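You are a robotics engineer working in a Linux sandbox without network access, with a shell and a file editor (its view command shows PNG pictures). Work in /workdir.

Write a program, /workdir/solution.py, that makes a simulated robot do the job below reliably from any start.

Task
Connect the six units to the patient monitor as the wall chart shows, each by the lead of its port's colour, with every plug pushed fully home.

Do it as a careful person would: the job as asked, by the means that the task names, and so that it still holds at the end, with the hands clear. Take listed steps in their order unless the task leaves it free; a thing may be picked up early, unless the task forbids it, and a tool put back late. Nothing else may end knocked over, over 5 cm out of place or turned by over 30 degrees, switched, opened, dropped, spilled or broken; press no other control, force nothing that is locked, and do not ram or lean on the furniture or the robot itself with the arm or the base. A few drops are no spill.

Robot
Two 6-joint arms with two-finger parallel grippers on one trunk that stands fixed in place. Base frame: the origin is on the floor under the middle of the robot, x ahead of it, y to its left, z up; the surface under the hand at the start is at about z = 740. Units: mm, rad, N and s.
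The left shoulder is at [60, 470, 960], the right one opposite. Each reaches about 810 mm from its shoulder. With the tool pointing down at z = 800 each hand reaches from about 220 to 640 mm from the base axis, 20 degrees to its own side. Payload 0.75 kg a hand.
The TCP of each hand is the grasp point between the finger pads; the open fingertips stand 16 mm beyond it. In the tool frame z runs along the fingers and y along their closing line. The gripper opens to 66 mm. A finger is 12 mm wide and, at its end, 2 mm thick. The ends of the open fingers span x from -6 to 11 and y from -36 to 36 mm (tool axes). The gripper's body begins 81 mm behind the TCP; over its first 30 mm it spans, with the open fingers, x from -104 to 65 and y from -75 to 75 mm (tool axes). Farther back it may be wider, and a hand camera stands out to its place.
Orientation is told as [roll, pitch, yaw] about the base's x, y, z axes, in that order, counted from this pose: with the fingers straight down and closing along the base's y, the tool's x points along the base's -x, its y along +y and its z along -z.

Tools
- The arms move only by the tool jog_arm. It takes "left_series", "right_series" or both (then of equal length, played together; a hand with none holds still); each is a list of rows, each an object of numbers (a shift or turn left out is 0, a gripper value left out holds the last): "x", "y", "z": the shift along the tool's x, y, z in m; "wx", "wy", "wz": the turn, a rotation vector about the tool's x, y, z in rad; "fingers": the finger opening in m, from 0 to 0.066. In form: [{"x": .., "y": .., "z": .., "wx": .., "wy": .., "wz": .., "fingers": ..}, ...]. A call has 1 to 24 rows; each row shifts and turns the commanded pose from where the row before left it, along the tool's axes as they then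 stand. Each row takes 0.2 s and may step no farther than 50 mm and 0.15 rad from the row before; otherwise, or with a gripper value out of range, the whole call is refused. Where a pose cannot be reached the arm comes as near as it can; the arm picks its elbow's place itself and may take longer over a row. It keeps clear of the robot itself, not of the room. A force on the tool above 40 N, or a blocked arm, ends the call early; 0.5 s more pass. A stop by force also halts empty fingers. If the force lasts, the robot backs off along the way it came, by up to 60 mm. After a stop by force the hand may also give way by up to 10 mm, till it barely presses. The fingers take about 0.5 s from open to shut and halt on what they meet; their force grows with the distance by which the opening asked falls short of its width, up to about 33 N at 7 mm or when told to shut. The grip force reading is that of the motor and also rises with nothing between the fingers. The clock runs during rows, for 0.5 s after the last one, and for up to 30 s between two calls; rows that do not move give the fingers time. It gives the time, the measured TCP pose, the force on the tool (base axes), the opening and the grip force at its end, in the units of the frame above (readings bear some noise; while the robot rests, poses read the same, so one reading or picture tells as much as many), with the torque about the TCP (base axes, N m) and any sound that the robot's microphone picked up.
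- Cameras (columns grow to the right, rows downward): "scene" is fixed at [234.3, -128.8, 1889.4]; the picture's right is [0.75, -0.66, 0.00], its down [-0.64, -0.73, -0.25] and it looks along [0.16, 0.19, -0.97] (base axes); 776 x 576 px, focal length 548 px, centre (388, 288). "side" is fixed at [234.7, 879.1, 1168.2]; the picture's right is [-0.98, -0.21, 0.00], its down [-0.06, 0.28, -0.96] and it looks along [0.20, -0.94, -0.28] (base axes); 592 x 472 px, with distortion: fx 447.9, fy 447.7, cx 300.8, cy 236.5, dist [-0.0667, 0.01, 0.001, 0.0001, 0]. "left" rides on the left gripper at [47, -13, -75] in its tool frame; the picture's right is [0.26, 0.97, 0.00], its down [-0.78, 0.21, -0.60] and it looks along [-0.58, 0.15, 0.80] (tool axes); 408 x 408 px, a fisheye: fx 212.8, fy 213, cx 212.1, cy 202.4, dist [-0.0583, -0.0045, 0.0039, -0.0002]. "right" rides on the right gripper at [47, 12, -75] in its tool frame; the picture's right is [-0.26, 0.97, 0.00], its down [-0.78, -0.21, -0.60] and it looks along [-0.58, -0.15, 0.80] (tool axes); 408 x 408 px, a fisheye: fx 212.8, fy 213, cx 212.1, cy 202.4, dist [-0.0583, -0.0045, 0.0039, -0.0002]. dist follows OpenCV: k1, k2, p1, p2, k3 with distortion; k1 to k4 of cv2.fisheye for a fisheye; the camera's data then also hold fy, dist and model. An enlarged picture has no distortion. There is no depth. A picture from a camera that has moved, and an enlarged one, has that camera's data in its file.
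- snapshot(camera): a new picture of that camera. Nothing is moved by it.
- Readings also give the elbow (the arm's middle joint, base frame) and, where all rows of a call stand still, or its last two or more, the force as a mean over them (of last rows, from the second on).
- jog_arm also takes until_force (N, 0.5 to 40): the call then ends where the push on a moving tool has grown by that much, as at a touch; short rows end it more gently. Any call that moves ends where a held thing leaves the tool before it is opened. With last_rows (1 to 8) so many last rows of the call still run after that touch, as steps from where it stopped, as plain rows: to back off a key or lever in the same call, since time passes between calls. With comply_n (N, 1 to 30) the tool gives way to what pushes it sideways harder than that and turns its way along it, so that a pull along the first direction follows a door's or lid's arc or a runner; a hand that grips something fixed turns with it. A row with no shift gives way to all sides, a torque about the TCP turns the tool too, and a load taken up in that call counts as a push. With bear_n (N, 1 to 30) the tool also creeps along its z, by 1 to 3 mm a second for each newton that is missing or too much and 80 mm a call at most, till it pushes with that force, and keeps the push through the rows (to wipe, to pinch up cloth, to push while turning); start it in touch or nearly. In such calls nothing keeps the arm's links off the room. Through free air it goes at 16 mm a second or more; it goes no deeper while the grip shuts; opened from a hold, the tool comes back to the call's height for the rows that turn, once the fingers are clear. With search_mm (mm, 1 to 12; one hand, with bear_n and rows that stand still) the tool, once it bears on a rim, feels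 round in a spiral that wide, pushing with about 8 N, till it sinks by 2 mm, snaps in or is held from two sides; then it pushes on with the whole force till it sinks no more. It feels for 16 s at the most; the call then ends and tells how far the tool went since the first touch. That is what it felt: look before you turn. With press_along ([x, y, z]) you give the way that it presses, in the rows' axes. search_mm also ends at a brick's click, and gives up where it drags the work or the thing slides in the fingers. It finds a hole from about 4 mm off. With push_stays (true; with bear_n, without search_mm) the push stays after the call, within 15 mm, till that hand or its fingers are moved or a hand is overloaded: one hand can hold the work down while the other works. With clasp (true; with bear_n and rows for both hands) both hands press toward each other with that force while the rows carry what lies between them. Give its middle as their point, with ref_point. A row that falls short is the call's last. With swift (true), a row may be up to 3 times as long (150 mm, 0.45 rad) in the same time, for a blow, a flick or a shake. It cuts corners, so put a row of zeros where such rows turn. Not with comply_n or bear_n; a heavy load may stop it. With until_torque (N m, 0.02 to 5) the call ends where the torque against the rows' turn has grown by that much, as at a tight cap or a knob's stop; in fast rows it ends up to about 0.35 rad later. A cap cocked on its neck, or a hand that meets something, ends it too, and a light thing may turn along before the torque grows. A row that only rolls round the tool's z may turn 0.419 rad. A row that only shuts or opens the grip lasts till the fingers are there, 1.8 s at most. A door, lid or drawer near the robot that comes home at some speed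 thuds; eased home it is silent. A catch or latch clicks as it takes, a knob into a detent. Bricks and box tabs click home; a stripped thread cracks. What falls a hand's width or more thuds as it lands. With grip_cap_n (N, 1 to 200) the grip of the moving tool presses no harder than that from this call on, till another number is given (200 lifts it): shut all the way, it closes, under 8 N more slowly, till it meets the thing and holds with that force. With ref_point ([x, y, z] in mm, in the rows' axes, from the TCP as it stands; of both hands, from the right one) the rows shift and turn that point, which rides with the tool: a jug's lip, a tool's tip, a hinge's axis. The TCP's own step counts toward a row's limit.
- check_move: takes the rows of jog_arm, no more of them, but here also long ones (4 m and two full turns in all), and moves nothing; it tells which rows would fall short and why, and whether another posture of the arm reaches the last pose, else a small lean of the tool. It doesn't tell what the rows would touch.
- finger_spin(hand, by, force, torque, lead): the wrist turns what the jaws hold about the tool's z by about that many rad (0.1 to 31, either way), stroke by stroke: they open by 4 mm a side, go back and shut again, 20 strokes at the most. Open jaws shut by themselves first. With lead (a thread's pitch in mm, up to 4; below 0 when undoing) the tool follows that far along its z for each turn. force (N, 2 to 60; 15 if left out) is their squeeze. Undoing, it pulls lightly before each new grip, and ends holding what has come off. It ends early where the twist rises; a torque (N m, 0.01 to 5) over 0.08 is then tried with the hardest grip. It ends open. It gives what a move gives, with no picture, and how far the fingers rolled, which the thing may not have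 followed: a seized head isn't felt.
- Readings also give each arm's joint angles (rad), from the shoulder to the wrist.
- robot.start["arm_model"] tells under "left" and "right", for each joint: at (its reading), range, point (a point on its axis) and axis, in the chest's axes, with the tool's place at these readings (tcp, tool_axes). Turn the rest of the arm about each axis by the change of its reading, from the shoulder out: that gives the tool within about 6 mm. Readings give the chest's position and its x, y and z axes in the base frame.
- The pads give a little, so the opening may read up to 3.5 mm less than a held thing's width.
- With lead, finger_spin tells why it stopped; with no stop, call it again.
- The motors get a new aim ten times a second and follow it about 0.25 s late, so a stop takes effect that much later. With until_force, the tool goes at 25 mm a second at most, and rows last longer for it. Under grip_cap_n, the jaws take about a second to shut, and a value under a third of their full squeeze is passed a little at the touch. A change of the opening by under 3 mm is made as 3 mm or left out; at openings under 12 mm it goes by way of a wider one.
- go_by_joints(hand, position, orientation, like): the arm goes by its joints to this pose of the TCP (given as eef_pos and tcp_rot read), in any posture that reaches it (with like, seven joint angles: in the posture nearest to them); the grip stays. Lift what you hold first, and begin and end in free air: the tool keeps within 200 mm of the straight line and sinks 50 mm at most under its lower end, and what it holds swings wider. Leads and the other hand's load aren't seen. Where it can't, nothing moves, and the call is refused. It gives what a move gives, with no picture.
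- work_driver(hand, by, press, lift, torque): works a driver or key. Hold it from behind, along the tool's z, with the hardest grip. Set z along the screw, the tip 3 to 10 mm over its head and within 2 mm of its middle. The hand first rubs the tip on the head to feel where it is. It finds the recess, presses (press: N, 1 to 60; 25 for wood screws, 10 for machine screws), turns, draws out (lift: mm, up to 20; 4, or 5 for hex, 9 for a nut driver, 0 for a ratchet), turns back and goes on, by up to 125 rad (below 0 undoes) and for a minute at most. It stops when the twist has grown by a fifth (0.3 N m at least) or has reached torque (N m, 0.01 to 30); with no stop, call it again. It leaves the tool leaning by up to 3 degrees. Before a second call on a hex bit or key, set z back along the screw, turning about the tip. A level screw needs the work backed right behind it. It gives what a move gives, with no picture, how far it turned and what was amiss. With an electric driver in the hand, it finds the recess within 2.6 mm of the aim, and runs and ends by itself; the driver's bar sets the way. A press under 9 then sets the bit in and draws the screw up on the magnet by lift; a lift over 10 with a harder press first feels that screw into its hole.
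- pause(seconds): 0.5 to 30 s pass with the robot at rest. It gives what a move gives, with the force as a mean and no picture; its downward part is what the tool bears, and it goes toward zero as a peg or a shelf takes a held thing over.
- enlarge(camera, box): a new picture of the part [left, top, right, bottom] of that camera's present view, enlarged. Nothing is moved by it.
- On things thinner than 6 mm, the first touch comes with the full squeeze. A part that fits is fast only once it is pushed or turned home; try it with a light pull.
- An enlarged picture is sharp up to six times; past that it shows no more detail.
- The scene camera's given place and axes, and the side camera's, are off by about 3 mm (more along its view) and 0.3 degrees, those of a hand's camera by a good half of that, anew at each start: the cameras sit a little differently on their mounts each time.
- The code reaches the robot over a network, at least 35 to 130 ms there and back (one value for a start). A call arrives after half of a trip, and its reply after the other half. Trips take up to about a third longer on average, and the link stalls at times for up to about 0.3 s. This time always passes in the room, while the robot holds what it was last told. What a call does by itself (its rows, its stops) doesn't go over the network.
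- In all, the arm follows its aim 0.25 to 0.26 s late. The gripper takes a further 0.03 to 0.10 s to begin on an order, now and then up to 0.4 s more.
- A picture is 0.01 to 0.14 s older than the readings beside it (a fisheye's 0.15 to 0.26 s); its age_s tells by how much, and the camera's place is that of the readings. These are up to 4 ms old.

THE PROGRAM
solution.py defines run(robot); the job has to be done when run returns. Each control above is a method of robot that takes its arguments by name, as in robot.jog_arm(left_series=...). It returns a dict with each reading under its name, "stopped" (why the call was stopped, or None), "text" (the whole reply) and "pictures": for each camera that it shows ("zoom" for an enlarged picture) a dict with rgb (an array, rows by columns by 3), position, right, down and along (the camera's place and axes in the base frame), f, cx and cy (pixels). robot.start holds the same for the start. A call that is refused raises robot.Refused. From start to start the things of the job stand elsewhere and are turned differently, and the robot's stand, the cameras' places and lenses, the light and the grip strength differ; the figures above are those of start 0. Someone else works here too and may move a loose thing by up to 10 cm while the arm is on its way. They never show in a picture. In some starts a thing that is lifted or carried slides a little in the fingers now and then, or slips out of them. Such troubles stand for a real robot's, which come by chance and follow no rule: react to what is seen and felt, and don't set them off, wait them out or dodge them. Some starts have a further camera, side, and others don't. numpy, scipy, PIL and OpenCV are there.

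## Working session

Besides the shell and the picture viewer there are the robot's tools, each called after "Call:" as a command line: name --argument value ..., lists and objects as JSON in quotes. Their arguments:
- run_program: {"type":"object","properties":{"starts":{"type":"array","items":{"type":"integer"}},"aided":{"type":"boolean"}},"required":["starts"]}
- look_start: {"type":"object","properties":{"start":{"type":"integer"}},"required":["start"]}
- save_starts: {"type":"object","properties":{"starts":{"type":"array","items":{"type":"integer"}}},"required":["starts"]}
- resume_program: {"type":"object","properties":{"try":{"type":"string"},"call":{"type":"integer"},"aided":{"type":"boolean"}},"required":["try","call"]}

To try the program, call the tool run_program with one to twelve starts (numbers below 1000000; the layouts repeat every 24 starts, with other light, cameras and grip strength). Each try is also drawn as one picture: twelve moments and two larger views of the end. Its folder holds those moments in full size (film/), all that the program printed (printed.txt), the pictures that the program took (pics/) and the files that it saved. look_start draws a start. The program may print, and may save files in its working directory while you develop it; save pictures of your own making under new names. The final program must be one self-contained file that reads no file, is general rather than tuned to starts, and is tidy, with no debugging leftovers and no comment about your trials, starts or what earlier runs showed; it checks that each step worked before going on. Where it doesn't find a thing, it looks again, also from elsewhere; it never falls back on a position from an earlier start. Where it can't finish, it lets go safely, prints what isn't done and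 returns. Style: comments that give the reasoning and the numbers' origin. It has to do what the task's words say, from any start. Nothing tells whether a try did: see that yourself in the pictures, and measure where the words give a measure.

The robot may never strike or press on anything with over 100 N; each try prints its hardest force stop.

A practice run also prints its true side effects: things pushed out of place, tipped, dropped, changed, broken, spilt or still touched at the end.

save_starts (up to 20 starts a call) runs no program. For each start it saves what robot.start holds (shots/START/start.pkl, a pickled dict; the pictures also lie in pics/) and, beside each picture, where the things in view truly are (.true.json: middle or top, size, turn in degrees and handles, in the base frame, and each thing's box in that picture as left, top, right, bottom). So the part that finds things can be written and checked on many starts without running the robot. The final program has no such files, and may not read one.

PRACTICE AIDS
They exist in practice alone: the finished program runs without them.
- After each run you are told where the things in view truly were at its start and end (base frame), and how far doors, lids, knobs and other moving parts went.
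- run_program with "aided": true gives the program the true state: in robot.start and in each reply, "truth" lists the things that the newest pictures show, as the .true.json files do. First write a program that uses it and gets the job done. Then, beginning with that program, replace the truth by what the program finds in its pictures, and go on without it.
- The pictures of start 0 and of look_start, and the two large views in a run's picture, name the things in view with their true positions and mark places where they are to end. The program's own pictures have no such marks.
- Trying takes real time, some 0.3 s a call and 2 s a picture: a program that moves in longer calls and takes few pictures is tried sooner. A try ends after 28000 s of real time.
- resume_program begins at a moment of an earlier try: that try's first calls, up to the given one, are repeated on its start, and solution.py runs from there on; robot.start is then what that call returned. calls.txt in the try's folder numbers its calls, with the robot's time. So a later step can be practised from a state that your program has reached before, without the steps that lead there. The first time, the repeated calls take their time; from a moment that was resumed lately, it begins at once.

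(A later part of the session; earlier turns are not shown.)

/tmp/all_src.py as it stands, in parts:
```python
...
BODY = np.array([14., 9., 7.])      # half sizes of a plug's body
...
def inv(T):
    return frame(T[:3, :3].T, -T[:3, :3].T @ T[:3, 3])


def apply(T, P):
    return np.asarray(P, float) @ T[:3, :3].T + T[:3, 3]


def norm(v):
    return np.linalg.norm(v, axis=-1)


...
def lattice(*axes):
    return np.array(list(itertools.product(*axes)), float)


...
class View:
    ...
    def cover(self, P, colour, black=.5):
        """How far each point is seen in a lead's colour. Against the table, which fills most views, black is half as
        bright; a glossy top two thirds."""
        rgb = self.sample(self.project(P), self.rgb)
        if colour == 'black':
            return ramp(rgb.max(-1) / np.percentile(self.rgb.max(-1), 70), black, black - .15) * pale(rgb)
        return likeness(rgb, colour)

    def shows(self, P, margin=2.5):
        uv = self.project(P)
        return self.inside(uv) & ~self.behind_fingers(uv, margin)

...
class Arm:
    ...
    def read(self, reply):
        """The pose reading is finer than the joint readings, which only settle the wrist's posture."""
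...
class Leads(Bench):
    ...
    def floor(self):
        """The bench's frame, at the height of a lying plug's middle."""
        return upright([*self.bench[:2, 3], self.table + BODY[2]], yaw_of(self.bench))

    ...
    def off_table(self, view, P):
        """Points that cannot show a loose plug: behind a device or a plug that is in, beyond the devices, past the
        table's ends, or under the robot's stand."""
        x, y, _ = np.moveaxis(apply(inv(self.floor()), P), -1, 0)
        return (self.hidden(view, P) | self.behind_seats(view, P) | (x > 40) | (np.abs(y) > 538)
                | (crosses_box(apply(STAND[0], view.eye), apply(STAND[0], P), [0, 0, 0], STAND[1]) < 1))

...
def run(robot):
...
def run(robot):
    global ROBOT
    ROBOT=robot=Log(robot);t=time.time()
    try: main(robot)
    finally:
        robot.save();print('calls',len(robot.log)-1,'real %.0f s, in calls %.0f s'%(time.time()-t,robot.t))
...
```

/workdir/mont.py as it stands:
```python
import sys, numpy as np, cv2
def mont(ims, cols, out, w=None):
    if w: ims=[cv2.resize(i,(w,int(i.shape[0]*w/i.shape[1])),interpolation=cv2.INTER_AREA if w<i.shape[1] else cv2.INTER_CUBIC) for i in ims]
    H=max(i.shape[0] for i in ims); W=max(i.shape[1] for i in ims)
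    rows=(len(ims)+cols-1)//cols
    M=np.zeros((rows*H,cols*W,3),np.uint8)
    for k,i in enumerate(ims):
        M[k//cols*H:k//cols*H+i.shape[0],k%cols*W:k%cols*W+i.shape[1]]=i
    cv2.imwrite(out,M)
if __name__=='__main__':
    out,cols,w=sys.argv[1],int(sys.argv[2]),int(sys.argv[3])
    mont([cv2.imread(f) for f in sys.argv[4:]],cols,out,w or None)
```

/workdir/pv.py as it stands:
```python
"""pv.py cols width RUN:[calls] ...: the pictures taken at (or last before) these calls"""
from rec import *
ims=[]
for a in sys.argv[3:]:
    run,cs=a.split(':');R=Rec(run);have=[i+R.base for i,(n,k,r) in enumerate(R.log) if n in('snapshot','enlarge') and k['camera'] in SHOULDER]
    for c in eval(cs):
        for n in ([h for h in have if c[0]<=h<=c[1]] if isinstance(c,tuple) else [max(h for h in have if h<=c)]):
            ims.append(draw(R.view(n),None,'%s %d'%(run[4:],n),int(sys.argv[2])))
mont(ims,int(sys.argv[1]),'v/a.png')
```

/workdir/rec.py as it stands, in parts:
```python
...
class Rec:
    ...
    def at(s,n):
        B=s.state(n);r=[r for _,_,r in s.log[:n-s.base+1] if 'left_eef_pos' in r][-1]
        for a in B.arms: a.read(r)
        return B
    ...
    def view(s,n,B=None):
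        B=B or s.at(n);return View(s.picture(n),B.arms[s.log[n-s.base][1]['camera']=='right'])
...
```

View /workdir/v/a.png

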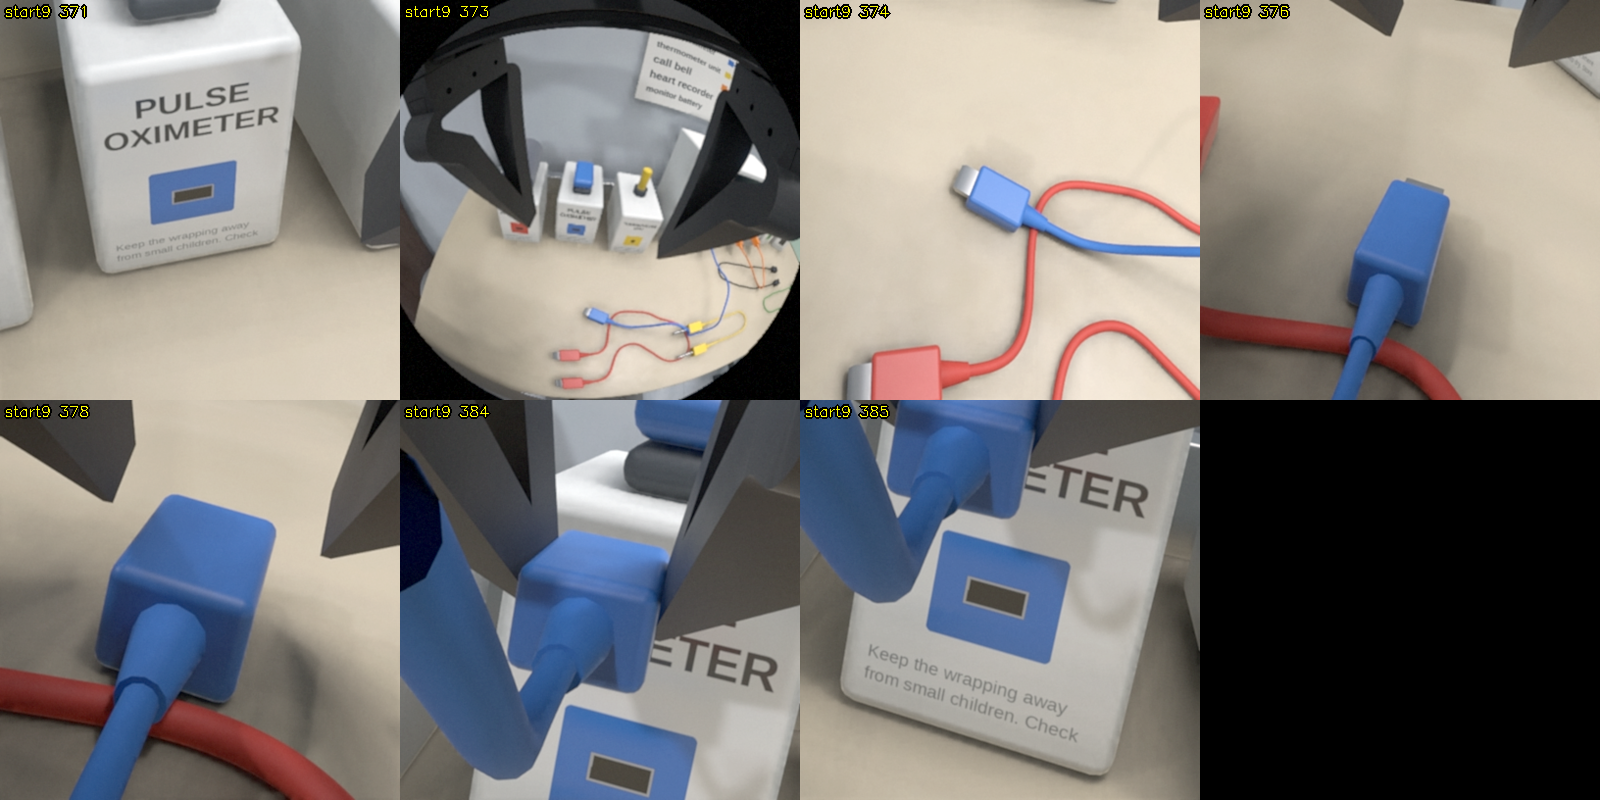

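View /workdir/runs/050_start9/film.png

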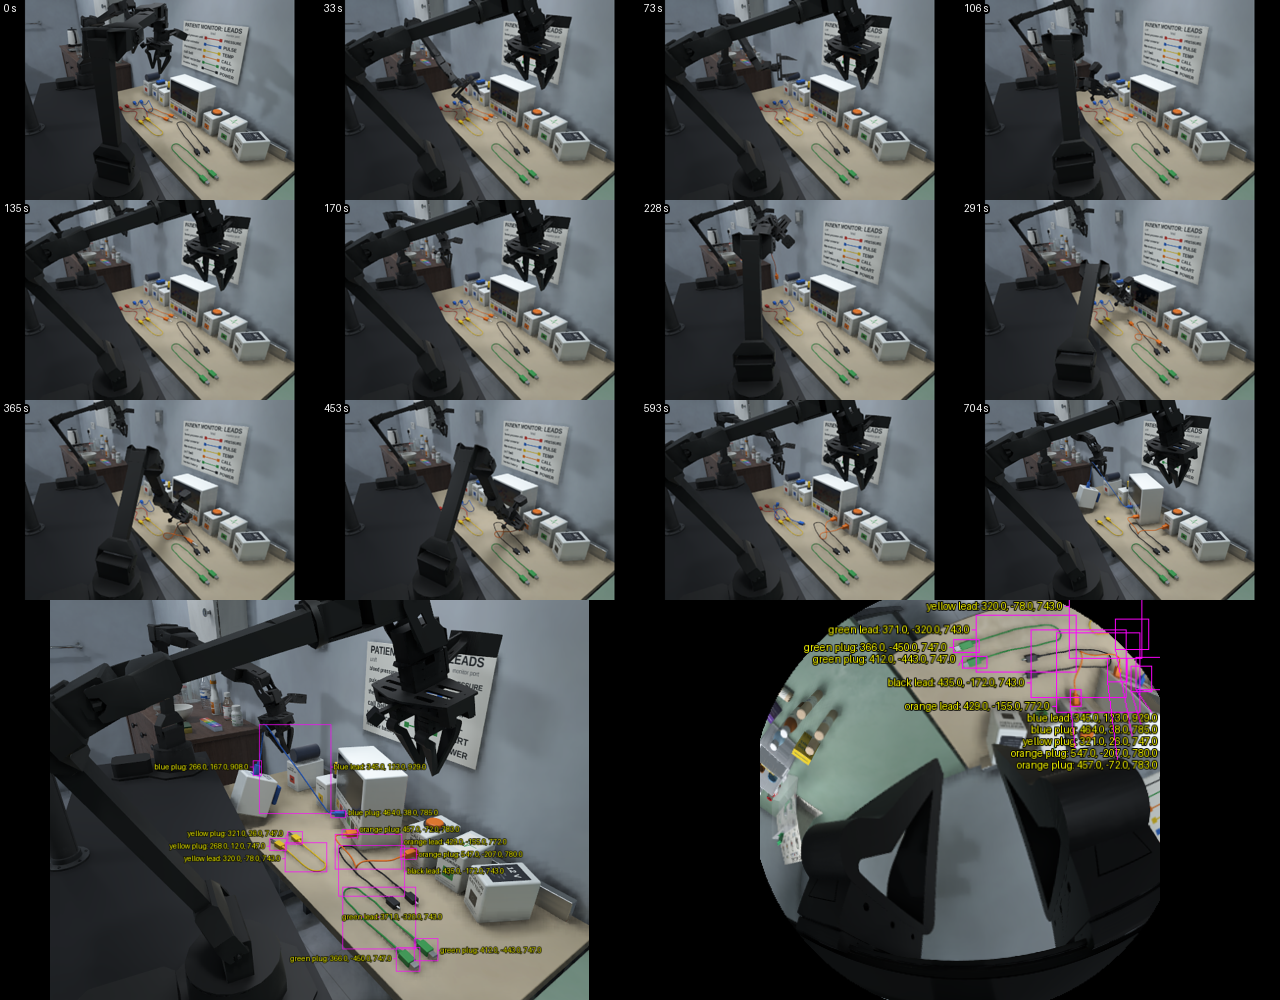

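```bash
cd /workdir && export OMP_NUM_THREADS=1; cat > t80.py <<'EOF'
import glob,re,sys,subprocess
args=[]
for d in sorted(glob.glob('runs/*')):
    r,s=d[5:].split('_start')
    if int(s)%24!=9 or int(r)<39 or not glob.glob(d+'/pics/*'): continue
    last=None
    for l in open(d+'/notes.txt'):
        w=l.split()
        if w[1:3]==['in','hand']: last=int(w[0])
        if w[1] in('HOME','STUCK') and w[2]=='blue': args.append((w[3],'%s:[%d]'%(d[5:],last)))
print(sorted(args))
subprocess.run(['python3','pv.py','6','260']+[a for _,a in sorted(args)])
EOF
python3 t80.py; cat src/m4_room.py | sed -n 1,75p
```

```text
[('blue', '041_start81:[448]'), ('blue', '043_start129:[424]'), ('blue', '046_start153:[1488]'), ('blue', '050_start105:[551]'), ('blue', '050_start129:[369]'), ('blue', '050_start33:[332]'), ('blue', '050_start57:[184]'), ('blue', '050_start81:[180]'), ('blue', '050_start9:[384]'), ('monitor', '040_start57:[373]'), ('monitor', '041_start81:[747]'), ('monitor', '043_start129:[636]'), ('monitor', '046_start153:[449]'), ('monitor', '050_start105:[491]'), ('monitor', '050_start129:[296]'), ('monitor', '050_start33:[289]'), ('monitor', '050_start57:[449]'), ('monitor', '050_start81:[434]'), ('monitor', '050_start9:[350]')]
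from m3_arm import *

# ---------------------------------------------------------------- keeping clear
def box(T, low, high, margin):
    """An obstacle: the box from low to high in the frame T, to be cleared by margin."""
    low, high = np.array(low, float), np.array(high, float)
    return inv(along(T, *(low + high) / 2)), (high - low) / 2, margin


def shell(low, high, spacing=24):
    """Points on the faces of a box."""
    grid = np.array(list(itertools.product(*(np.linspace(a, b, int((b - a) / spacing) + 2) for a, b in zip(low, high)))))
    return grid[(np.isclose(grid, low) | np.isclose(grid, high)).any(1)]


# The hand in the tool frame, from side views of it: sections through a finger (z, the two ends in x, thickness),
# and the finger rail, the motor, the camera, and the housing that stands out on the other side.
FINGER_SECTIONS = np.array([[16, 0, 10, 2], [0, -5, 13, 9], [-18, -12, 17, 17], [-37, -20, 24, 26], [-48, -27, 30, 29],
                            [-76, -20, 20, 29]], float)
HAND_POINTS = np.vstack([shell([-20, -79, -105], [20, 79, -75]), shell([-36, -32, -150], [33, 32, -90]),
                         shell([44, -25, -92], [66, 25, -72]),
                         [[x, y, z] for y in (-25, 0, 25)
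                          for x, z in ((-102, -94), (-113, -116), (-73, -137), (-66, -112), (-84, -103), (-93, -128))]])
ARM_RADIUS = 36.


def hand_points(opening):
    z = np.r_[16:-40:-9, -48, -62]
    near, far, thick = (np.interp(-z, -FINGER_SECTIONS[:, 0], column) for column in FINGER_SECTIONS[:, 1:].T)
    fingers = [np.c_[x, side * (opening / 2 + y), z] for x in (near, far) for y in (0 * thick, thick) for side in (-1, 1)]
    return np.vstack(fingers + [HAND_POINTS])


def clearance(arm, qs, boxes, opening, held=None, share=1):
    """For each posture, how many mm the arm (and a held plug's points) keeps beyond a share of the boxes' margins."""
    joints, _, R, tcp = links(arm.hand, np.atleast_2d(qs))
    local = hand_points(opening) if held is None else np.vstack([hand_points(opening), held])
    hand = local @ R.transpose(0, 2, 1) + tcp[:, None]
    elbow, wrist = joints[:, 2:3], joints[:, 3:4]
    limbs = np.hstack([elbow + np.linspace(0, 1, 8)[:, None] * (wrist - elbow), wrist + 35 * R[:, None, :, 2]])
    points = np.hstack([hand, limbs])
    radii = np.r_[np.zeros(len(local)), np.full(limbs.shape[1], ARM_RADIUS)]
    # The hand must also stay off its own upper arm.
    upper = elbow - SHOULDER[arm.hand]
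    lever = hand - SHOULDER[arm.hand]
    foot = np.clip((lever * upper).sum(-1) / (UPPER @ UPPER), 0, 1)
    least = norm(lever - foot[..., None] * upper).min(1) - 75
    middle = (points.min((0, 1)) + points.max((0, 1))) / 2
    extent = np.ptp(points, axis=(0, 1)) / 2 + ARM_RADIUS
    for into, half, margin in boxes:
        if (np.abs(apply(into, middle)) - np.abs(into[:3, :3]) @ extent - half).max() < margin + 30:
            beyond = np.abs(apply(into, points)) - half
            distance = norm(np.maximum(beyond, 0)) + np.minimum(beyond.max(-1), 0)
            least = np.minimum(least, (distance - radii).min(1) - share * margin)
    return np.minimum(least, 30)


def plan(start, goal, free, rng, tries=150):
    """A joint path from start to goal whose postures all pass free(); None if none is found.

    Two random trees grow towards each other (RRT-connect); the path is then straightened.
    """
    def open_way(a, b):
        qs = np.linspace(a, b, int(norm((b - a) * [3, 3, 3, 1, 1.5, 1]) / .07) + 2)[1:]
        return free(qs[::-4]).all() and free(qs).all()

    if open_way(start, goal):
        return [goal]
    trees = [[start]], [[goal]]
    for i in range(tries):
        grown, other = trees[i % 2], trees[1 - i % 2]
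        # Raising the arm is what mostly helps, so the samples lean that way.
        aim = start + rng.uniform(-.1, 1.1) * (goal - start) + rng.normal([0, -.3, -.05, 0, 0, 0], [.2, .25, .25, .4, .4, .4])
        branch = min(grown, key=lambda path: norm(path[-1] - aim))
        aim = branch[-1] + (aim - branch[-1]) * min(1, rng.uniform(.2, 1.5) / norm(aim - branch[-1]))
```

View /workdir/v/a.png

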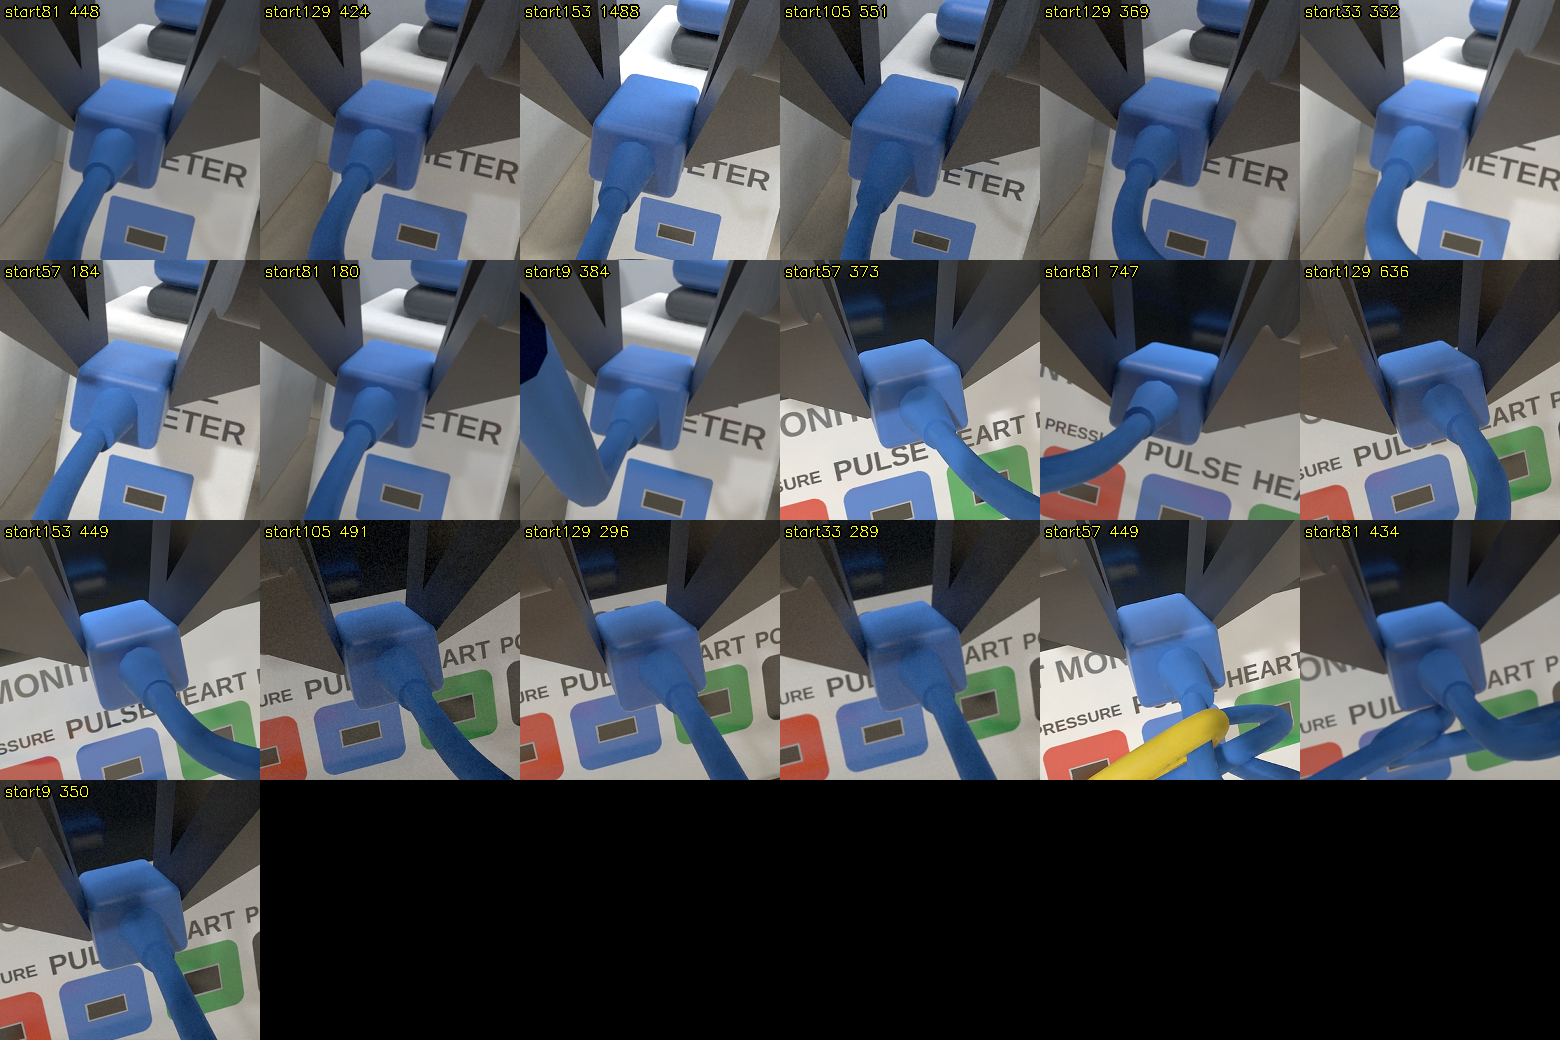

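```bash
cd /workdir && export OMP_NUM_THREADS=1; sed -n 1,135p src/m2_vision.py; cat rec.py
```

```text
from m1_geom import *

# ---------------------------------------------------------------- pictures
# A finger as two convex pieces in the tool frame, y counted outward from its pad.
FINGER = (np.array([[0, 0, 15], [10, 0, 15.5], [0, 2, 15], [10, 2, 15.5], [-21, 6, -54], [20, 5.5, -37],
                    [23, 20, -38], [-15, 20, -54], [20, 7, -60]]),
          np.array([[x, y, z] for y in (6.5, 34)
                    for x, z in ((20, -37), (28, -43), (32, -54), (28, -81), (-20, -81), (-20, -56))]))
FINGER_PLANES = [ConvexHull(piece).equations for piece in FINGER]
# Hue of each lead in degrees, and how far light and camera may shift it.
HUE = {'red': (4, 11), 'orange': (24, 10), 'yellow': (48, 12), 'green': (125, 35), 'blue': (219, 22)}
WHITE = np.array([1.03, 1, .95])  # the tint of the monitor's face that these hues go with


def camera_pose(picture):
    axes = np.c_[picture['right'], picture['down'], picture['along']]
    return frame(Rotation.from_matrix(axes).as_matrix(), picture['position'])


class View:
    """A hand camera's picture, placed by the arm's joints and calibration rather than by the given pose."""

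    def __init__(self, picture, arm):
        self.arm, self.readings, self.opening = arm, arm.readings.copy(), arm.opening
        self.rgb = np.float32(np.minimum(picture['rgb'] * arm.gains, 255 * arm.gains.min()))  # glare stays white
        self.size = np.array(self.rgb.shape[1::-1])
        self.f = np.array([picture['f'], picture.get('fy', picture['f'])])
        self.c = np.array([picture['cx'], picture['cy']])
        self.k = picture['dist'] if picture.get('model') == 'fisheye' else None
        self.place()

    def place(self):
        self.tool = forward(self.arm.hand, self.readings + self.arm.offsets)
        self.pose = self.tool @ self.arm.mount
        self.eye = self.pose[:3, 3]

    def bend(self, angle):
        return np.polyval([*self.k[::-1], 1], np.minimum(angle, 1.4) ** 2)

    def project(self, P):
        X = (P - self.eye) @ self.pose[:3, :3]
        if self.k is None:
            return X[..., :2] / np.maximum(X[..., 2:], 1e-3) * self.f + self.c
        angle = np.arctan2(norm(X[..., :2]), X[..., 2])
        return unit(X[..., :2]) * (angle * self.bend(angle))[..., None] * self.f + self.c

    def rays(self, uv):
        m = (uv - self.c) / self.f
        z = np.ones_like(m[..., :1])
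        if self.k is not None:
            angle = radius = norm(m)[..., None]
            for _ in range(6):
                angle = radius / self.bend(angle)
            m, z = unit(m) * np.sin(angle), np.cos(angle)
        return unit(np.concatenate([m, z], -1)) @ self.pose[:3, :3].T

    def on_level(self, uv, z):
        d = self.rays(uv)
        return self.eye + d * (z - self.eye[2]) / np.minimum(d[..., 2:], -1e-3)

    def inside(self, uv, margin=0):
        """Within the picture and within the lens's circle, which ends 1 rad off the axis."""
        radius = norm((uv - self.c) / self.f)
        return ((uv >= margin) & (uv <= self.size - 1 - margin)).all(-1) & (radius < (1.5 if self.k is None else .93))

    def behind_fingers(self, uv, margin=2.5):
        d = self.rays(uv) @ self.tool[:3, :3]
        hit = np.zeros(d.shape[:-1], bool)
        for side, planes in itertools.product((-1, 1), FINGER_PLANES):
            eye = self.arm.mount[:3, 3] * [1, side, 1] - [0, self.opening / 2, 0]
            rate = (d * [1, side, 1]) @ planes[:, :3].T
            t = (margin - planes[:, :3] @ eye - planes[:, 3]) / np.where(np.abs(rate) < 1e-9, 1e-9, rate)
            hit |= np.where(rate < 0, t, 0).max(-1) < np.where(rate > 0, t, 1e9).min(-1)
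        return hit

    def sample(self, uv, image):
        flat = np.clip(uv, -9, 9999).astype(np.float32).reshape(-1, uv.shape[-2], 2)
        values = np.concatenate([cv2.remap(image, part, None, cv2.INTER_LINEAR, borderMode=cv2.BORDER_REPLICATE)
                                 for part in np.array_split(flat, len(flat) // 30000 + 1)])
        return values.reshape(uv.shape[:-1] + image.shape[2:])

    def balance(self, P, share):
        """Takes a share of the camera's colour cast out of this and all later views; P are mostly white points."""
        whites = self.sample(self.project(P), self.rgb)[self.shows(P)]
        if len(whites) > len(P) / 2:
            cast = (np.median(whites, 0) + 1) / WHITE
            change = (cast.mean() / cast) ** share
            self.arm.gains, self.rgb = self.arm.gains * change, self.rgb * np.float32(change)

    def cover(self, P, colour, black=.5):
        """How far each point is seen in a lead's colour. Against the table, which fills most views, black is half as
        bright; a glossy top two thirds."""
        rgb = self.sample(self.project(P), self.rgb)
        if colour == 'black':
            return ramp(rgb.max(-1) / np.percentile(self.rgb.max(-1), 70), black, black - .15) * pale(rgb)
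        return likeness(rgb, colour)

    def shows(self, P, margin=2.5):
        uv = self.project(P)
        return self.inside(uv) & ~self.behind_fingers(uv, margin)

    def area(self, P, colour, black=.5):
        """How many points of a 1 mm grid lie well within a cable of a colour; fringes and specks do not count."""
        return cv2.erode(np.float32(self.cover(P, colour, black) * self.shows(P, 4)), np.ones((3, 3))).sum()

    def clutter(self, P, own=None):
        """How far any lead covers each point. The own lead, which is about to move, counts less, and a point out of
        sight counts a little."""
        covered = np.max([self.cover(P, colour) * (.3 if colour == own else 1) for colour in COLOURS], 0)
        return np.where(self.shows(P), covered, .05)


def ramp(x, low, high):
    return np.clip((x - low) / (high - low), 0, 1)


def likeness(rgb, colour):
    hsv = cv2.cvtColor(np.ascontiguousarray(rgb, np.float32).reshape(-1, 1, 3), cv2.COLOR_RGB2HSV).reshape(rgb.shape)
    hue, width = HUE[colour]
    off = np.abs((hsv[..., 0] - hue + 180) % 360 - 180) / width
    saturation = hsv[..., 1] * hsv[..., 2] / (hsv[..., 2] + 12)  # grain makes dark pixels look saturated
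    least = .38 if colour in ('orange', 'yellow') else .25       # the table is a pale tint of these two
    return ramp(off, 1.3, .7) * ramp(saturation, least, least + .18)


def pale(rgb):
    return ramp(np.ptp(rgb, axis=-1) / (rgb.max(-1) + 10), .35, .25)


def darker(a, b):
    return ramp(np.log((b.mean(-1) + 8) / (a.mean(-1) + 8)), 0, .45)


def dark_edge(inner, outer):
    return darker(inner, outer) * pale(outer)
"""offline access to a run: Rec(run).view(call) / .state(call) with the classes of src/"""
import sys,pickle,glob,re,copy,cv2,numpy as np
from mont import mont
src=''.join(re.sub(r'^from (\w+) import \*\n+','',open(f).read(),flags=re.M)+'\n' for f in sorted(glob.glob('/workdir/src/m*.py'))+['/workdir/exp/log.py'])
open('/tmp/all_src.py','w').write(src);exec(compile(src,'/tmp/all_src.py','exec'))
def note(*a): pass
class U(pickle.Unpickler):
    def persistent_load(s,p): return globals().get(p,Trouble)
class Rec:
    def __init__(s,run):
        s.dir=f'/workdir/runs/{run}';s.log=pickle.load(open(s.dir+'/log.pkl','rb'))
        m=re.search(r'restored (\S+)/state_(\d+)',open(s.dir+'/printed.txt').read());s.base=int(m.group(2)) if m else 0
        s.states={int(f.split('_')[-1][:-4]):f for f in glob.glob(s.dir+'/state_*.pkl')}
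        if m: s.states.setdefault(s.base,f'/workdir/runs/{m.group(1)}/state_{s.base}.pkl')
        s.notes=[l.rstrip('\n') for l in open(s.dir+'/notes.txt')]
    def calls(s,pattern): return [int(l.split()[0]) for l in s.notes if re.search(pattern,l)]
    def state(s,n):
        B=U(open(s.states[max([k for k in s.states if k<=n] or [min(s.states)])],'rb')).load()
        for k,v in dict(laid={},rounds=collections.Counter(),on_top=set(B.draped),covering=set()).items(): B.__dict__.setdefault(k,v)
        return B
    def colour(s,n): return [l.split()[2] for l in s.notes if re.match(r'\d+ (WAY|ROUND)',l) and int(l.split()[0])<=n][-1]
    def at(s,n):
        B=s.state(n);r=[r for _,_,r in s.log[:n-s.base+1] if 'left_eef_pos' in r][-1]
        for a in B.arms: a.read(r)
        return B
    def picture(s,n):
        p=dict(list(s.log[n-s.base][2]['pictures'].values())[0])
        if p['rgb'] is None:
            fs=sorted(glob.glob(s.dir+'/pics/*.png'),key=lambda f:int(f.split('/')[-1].split('_')[0]))
            after=sum(len(r.get('pictures',{})) for _,_,r in s.log[n-s.base:]);p['rgb']=cv2.imread(fs[-after])[:,:,::-1]
        if p['rgb'].ndim<3: p['rgb']=cv2.imdecode(p['rgb'],1)
        return p
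    def view(s,n,B=None):
        B=B or s.at(n);return View(s.picture(n),B.arms[s.log[n-s.base][1]['camera']=='right'])
def draw(view,fit=None,text='',w=408,gamma=.7,P=None):
    im=(255*np.clip(view.rgb[:,:,::-1]/220,0,1)**gamma).astype(np.uint8);k=w/im.shape[1];im=cv2.resize(im,None,fx=k,fy=k,interpolation=cv2.INTER_CUBIC)
    dot=lambda p,c:cv2.circle(im,tuple(np.clip((np.array(p)+.5)*k*8-4,-9999,99999).astype(int).tolist()),int(8*max(1,k*.7)),c,-1,cv2.LINE_AA,3)
    if fit is not None and hasattr(fit,'debug'):
        Q,edges,normals,good,seen=fit.debug
        for p,e,n,g,s in zip(view.project(apply(fit.pose,Q)),edges,normals,good,seen):
            dot(p,(255,128,0) if not s else (0,255,0) if g and abs((p-e)@n)<1.5 else (255,0,255))
    for p in [] if P is None else view.project(P): dot(p,(255,255,0))
    im=im[::-1,::-1].copy();cv2.putText(im,text,(4,16),0,.5,(0,0,0),3);cv2.putText(im,text,(4,16),0,.5,(0,255,255),1);return im
```

```bash
cd /workdir && cat > t81.py <<'EOF'
import glob,re,collections
S=collections.Counter()
for d in sorted(glob.glob('runs/04[1-9]*')+glob.glob('runs/05*')):
    tilt=None
    try: L=open(d+'/notes.txt').read().split('\n')
    except: continue
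    for l in L:
        w=l.split()
        if len(w)<3: continue
        if w[1]=='WAY': tilt=re.search(r'(left|right) \[ *(-?\d+)',l).group(2)
        if w[1] in('ROUND','ASKEW'): tilt='p'
        if w[1] in('HOME','STUCK','MISSED') and len(w)>3 and w[3]!='monitor': S[w[2],tilt,w[1]]+=1
for c in 'red blue green black yellow orange'.split():
    print(c,{t:[S[c,t,k] for k in('HOME','STUCK','MISSED')] for t in('25','35','45','p')})
EOF
python3 t81.py
```

```text
red {'25': [16, 2, 0], '35': [0, 0, 0], '45': [15, 1, 0], 'p': [25, 0, 2]}
blue {'25': [16, 2, 0], '35': [0, 0, 0], '45': [36, 0, 0], 'p': [14, 0, 1]}
green {'25': [20, 7, 0], '35': [5, 1, 0], '45': [15, 2, 0], 'p': [3, 3, 0]}
black {'25': [22, 2, 0], '35': [7, 0, 0], '45': [23, 0, 0], 'p': [4, 0, 0]}
yellow {'25': [5, 2, 0], '35': [7, 0, 0], '45': [12, 9, 0], 'p': [33, 3, 1]}
orange {'25': [6, 1, 0], '35': [7, 7, 0], '45': [10, 4, 0], 'p': [33, 4, 0]}
```

```bash
cd /workdir && export OMP_NUM_THREADS=1; cat > t82.py <<'EOF'
from rec import *
import mo
def humps(B,a,b):
    P=apply(B.floor(),lattice(np.r_[-270:-20:1.5],np.r_[-500:500:1.5],[2.5-BODY[2]]).reshape(-1,667,3))
    both=np.all([v.shows(P,4)&~B.off_table(v,P)&(norm((P-v.eye)[...,:2])<280) for v in (a,b)],0)
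    both=cv2.erode(np.uint8(both),np.ones((7,7)))>0
    out={}
    for c in ('red','blue','green'):
        m=[v.cover(P,c) for v in (a,b)]
        out[c]=min(int((both&(x>.5)&(cv2.dilate(np.float32(y),np.ones((11,11)))<.1)).sum()) for x,y in (m,m[::-1]))
    return out
rows=[]
for d in sorted(glob.glob('runs/04[1-3679]*')+glob.glob('runs/050*'),key=lambda d:int(d.split('start')[1])%24):
    R=Rec(d[5:])
    try:
        s=[i for i,(n,k,r) in enumerate(R.log) if n=='snapshot'][:5];B=R.at(s[0]);V=[R.view(i) for i in s]
    except Exception as e: continue
    h=[humps(B,a,b) for a,b in zip(V,V[1:])]
    print(int(d.split('start')[1])%24,d[5:],{c:max(x[c] for x in h) for c in h[0] if max(x[c] for x in h)},flush=True)
EOF
python3 t82.py | awk '{k=$1; $1=""; $2=""; a[k]=a[k] $0} END{for(k=0;k<24;k++) print k, a[k]}'
```

```text
0   {}  {}
1   {}
2   {}  {}  {}  {}  {}  {}
3   {}  {'blue': 8}  {}
4   {}
5 
6   {}  {'green': 4}  {}  {}  {'green': 2}  {}  {}  {}  {'green': 3}  {'green': 5}
7   {}
8   {}
9   {'blue': 52}  {'blue': 45}  {'blue': 69}  {'blue': 55}  {'blue': 67}  {'blue': 31}  {'blue': 30}  {'blue': 3}  {'blue': 34}  {'blue': 87}  {'blue': 13}  {'blue': 59}
10   {}
11   {}
12   {'blue': 2}
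13   {}  {}  {}  {}  {'blue': 17}
14   {}  {}  {}  {}  {}
15   {}  {}  {}  {}
16   {}
17   {'green': 20}  {}  {'green': 17}  {}  {}  {'green': 1}  {'green': 14}  {'green': 11}  {}  {'green': 5}  {}
18   {}
19   {}  {}
20   {}
21   {}  {}
22   {'blue': 2}  {}  {}  {}  {}  {}  {}
23   {}  {}  {}  {}  {}
```

```bash
cd /workdir && export OMP_NUM_THREADS=1; cat > t83.py <<'EOF'
from rec import *
ims=[]
for d in ['050_start33','050_start81','050_start105','050_start129','050_start57','050_start9','049_start157','050_start17']:
    R=Rec(d)
    s=[i for i,(n,k,r) in enumerate(R.log) if n=='snapshot'][:5];B=R.at(s[0]);V=sorted([R.view(i) for i in s],key=lambda v:-v.eye[1])
    P=apply(B.floor(),lattice(np.r_[-20:-270:-1.],np.r_[350:-50:-1.],[2.5-BODY[2]]).reshape(250,-1,3))
    ok=[v.shows(P,4)&~B.off_table(v,P) for v in V[1:3]]
    m=[v.cover(P,'blue') for v in V[1:3]]
    print(d,[apply(inv(B.floor()),v.eye).round() for v in V[1:3]])
    ims.append(np.uint8(255*np.stack([.5*~(ok[0]&ok[1]),m[0],m[1]],-1)))
mont(ims,3,'v/a.png')
EOF
python3 t83.py
```

```text
050_start33 [array([-229.,  295.,  337.]), array([-216.,   73.,  317.])]
050_start81 [array([-208.,  297.,  315.]), array([-215.,   68.,  303.])]
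050_start105 [array([-203.,  301.,  315.]), array([-213.,   70.,  303.])]
050_start129 [array([-205.,  301.,  312.]), array([-217.,   72.,  302.])]
050_start57 [array([-204.,  299.,  314.]), array([-215.,   70.,  302.])]
050_start9 [array([-231.,  297.,  337.]), array([-219.,   76.,  318.])]
049_start157 [array([-226.,  293.,  320.]), array([-201.,   51.,  332.])]
050_start17 [array([-237.,  274.,  305.]), array([-222.,  -38.,  322.])]
```

View /workdir/v/a.png

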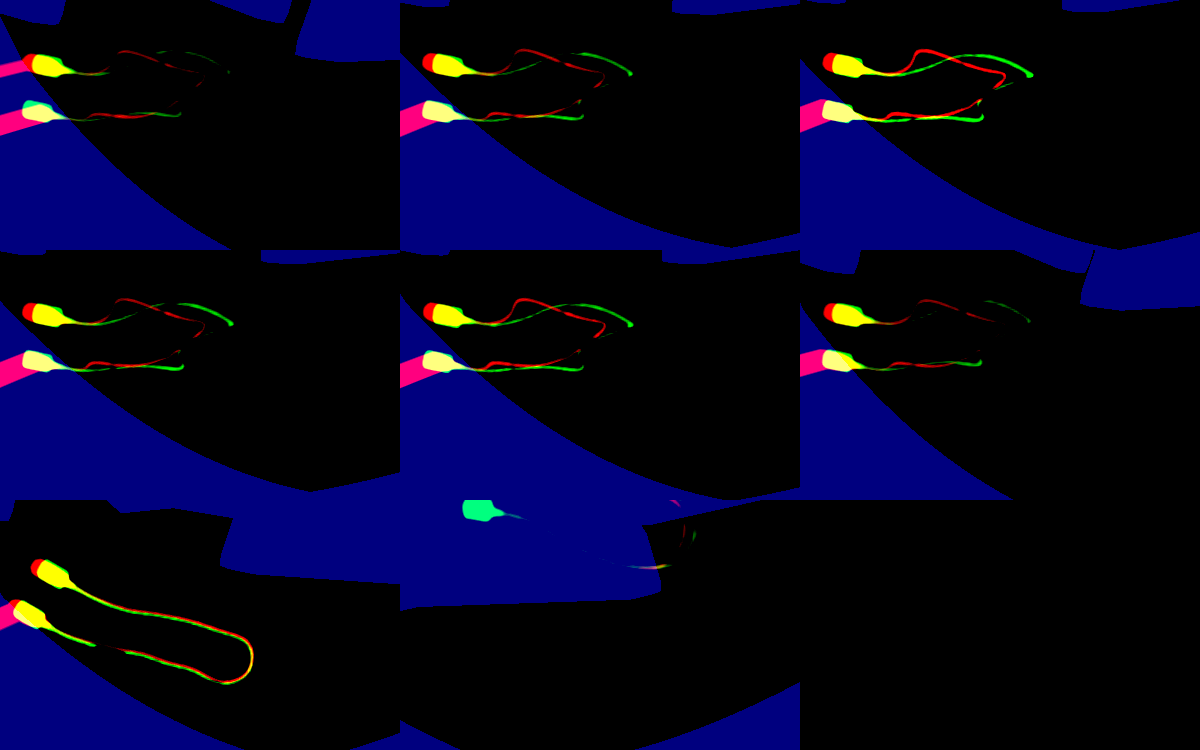

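```bash
cd /workdir && export OMP_NUM_THREADS=1; python3 pv.py 4 380 "050_start17:[84]" "050_start65:[84]" "050_start89:[83]" "050_start41:[89]" "049_start194:[86]" "049_start206:[79]" "049_start214:[83]" "050_start9:[90]"
```

```text
(no output)
```

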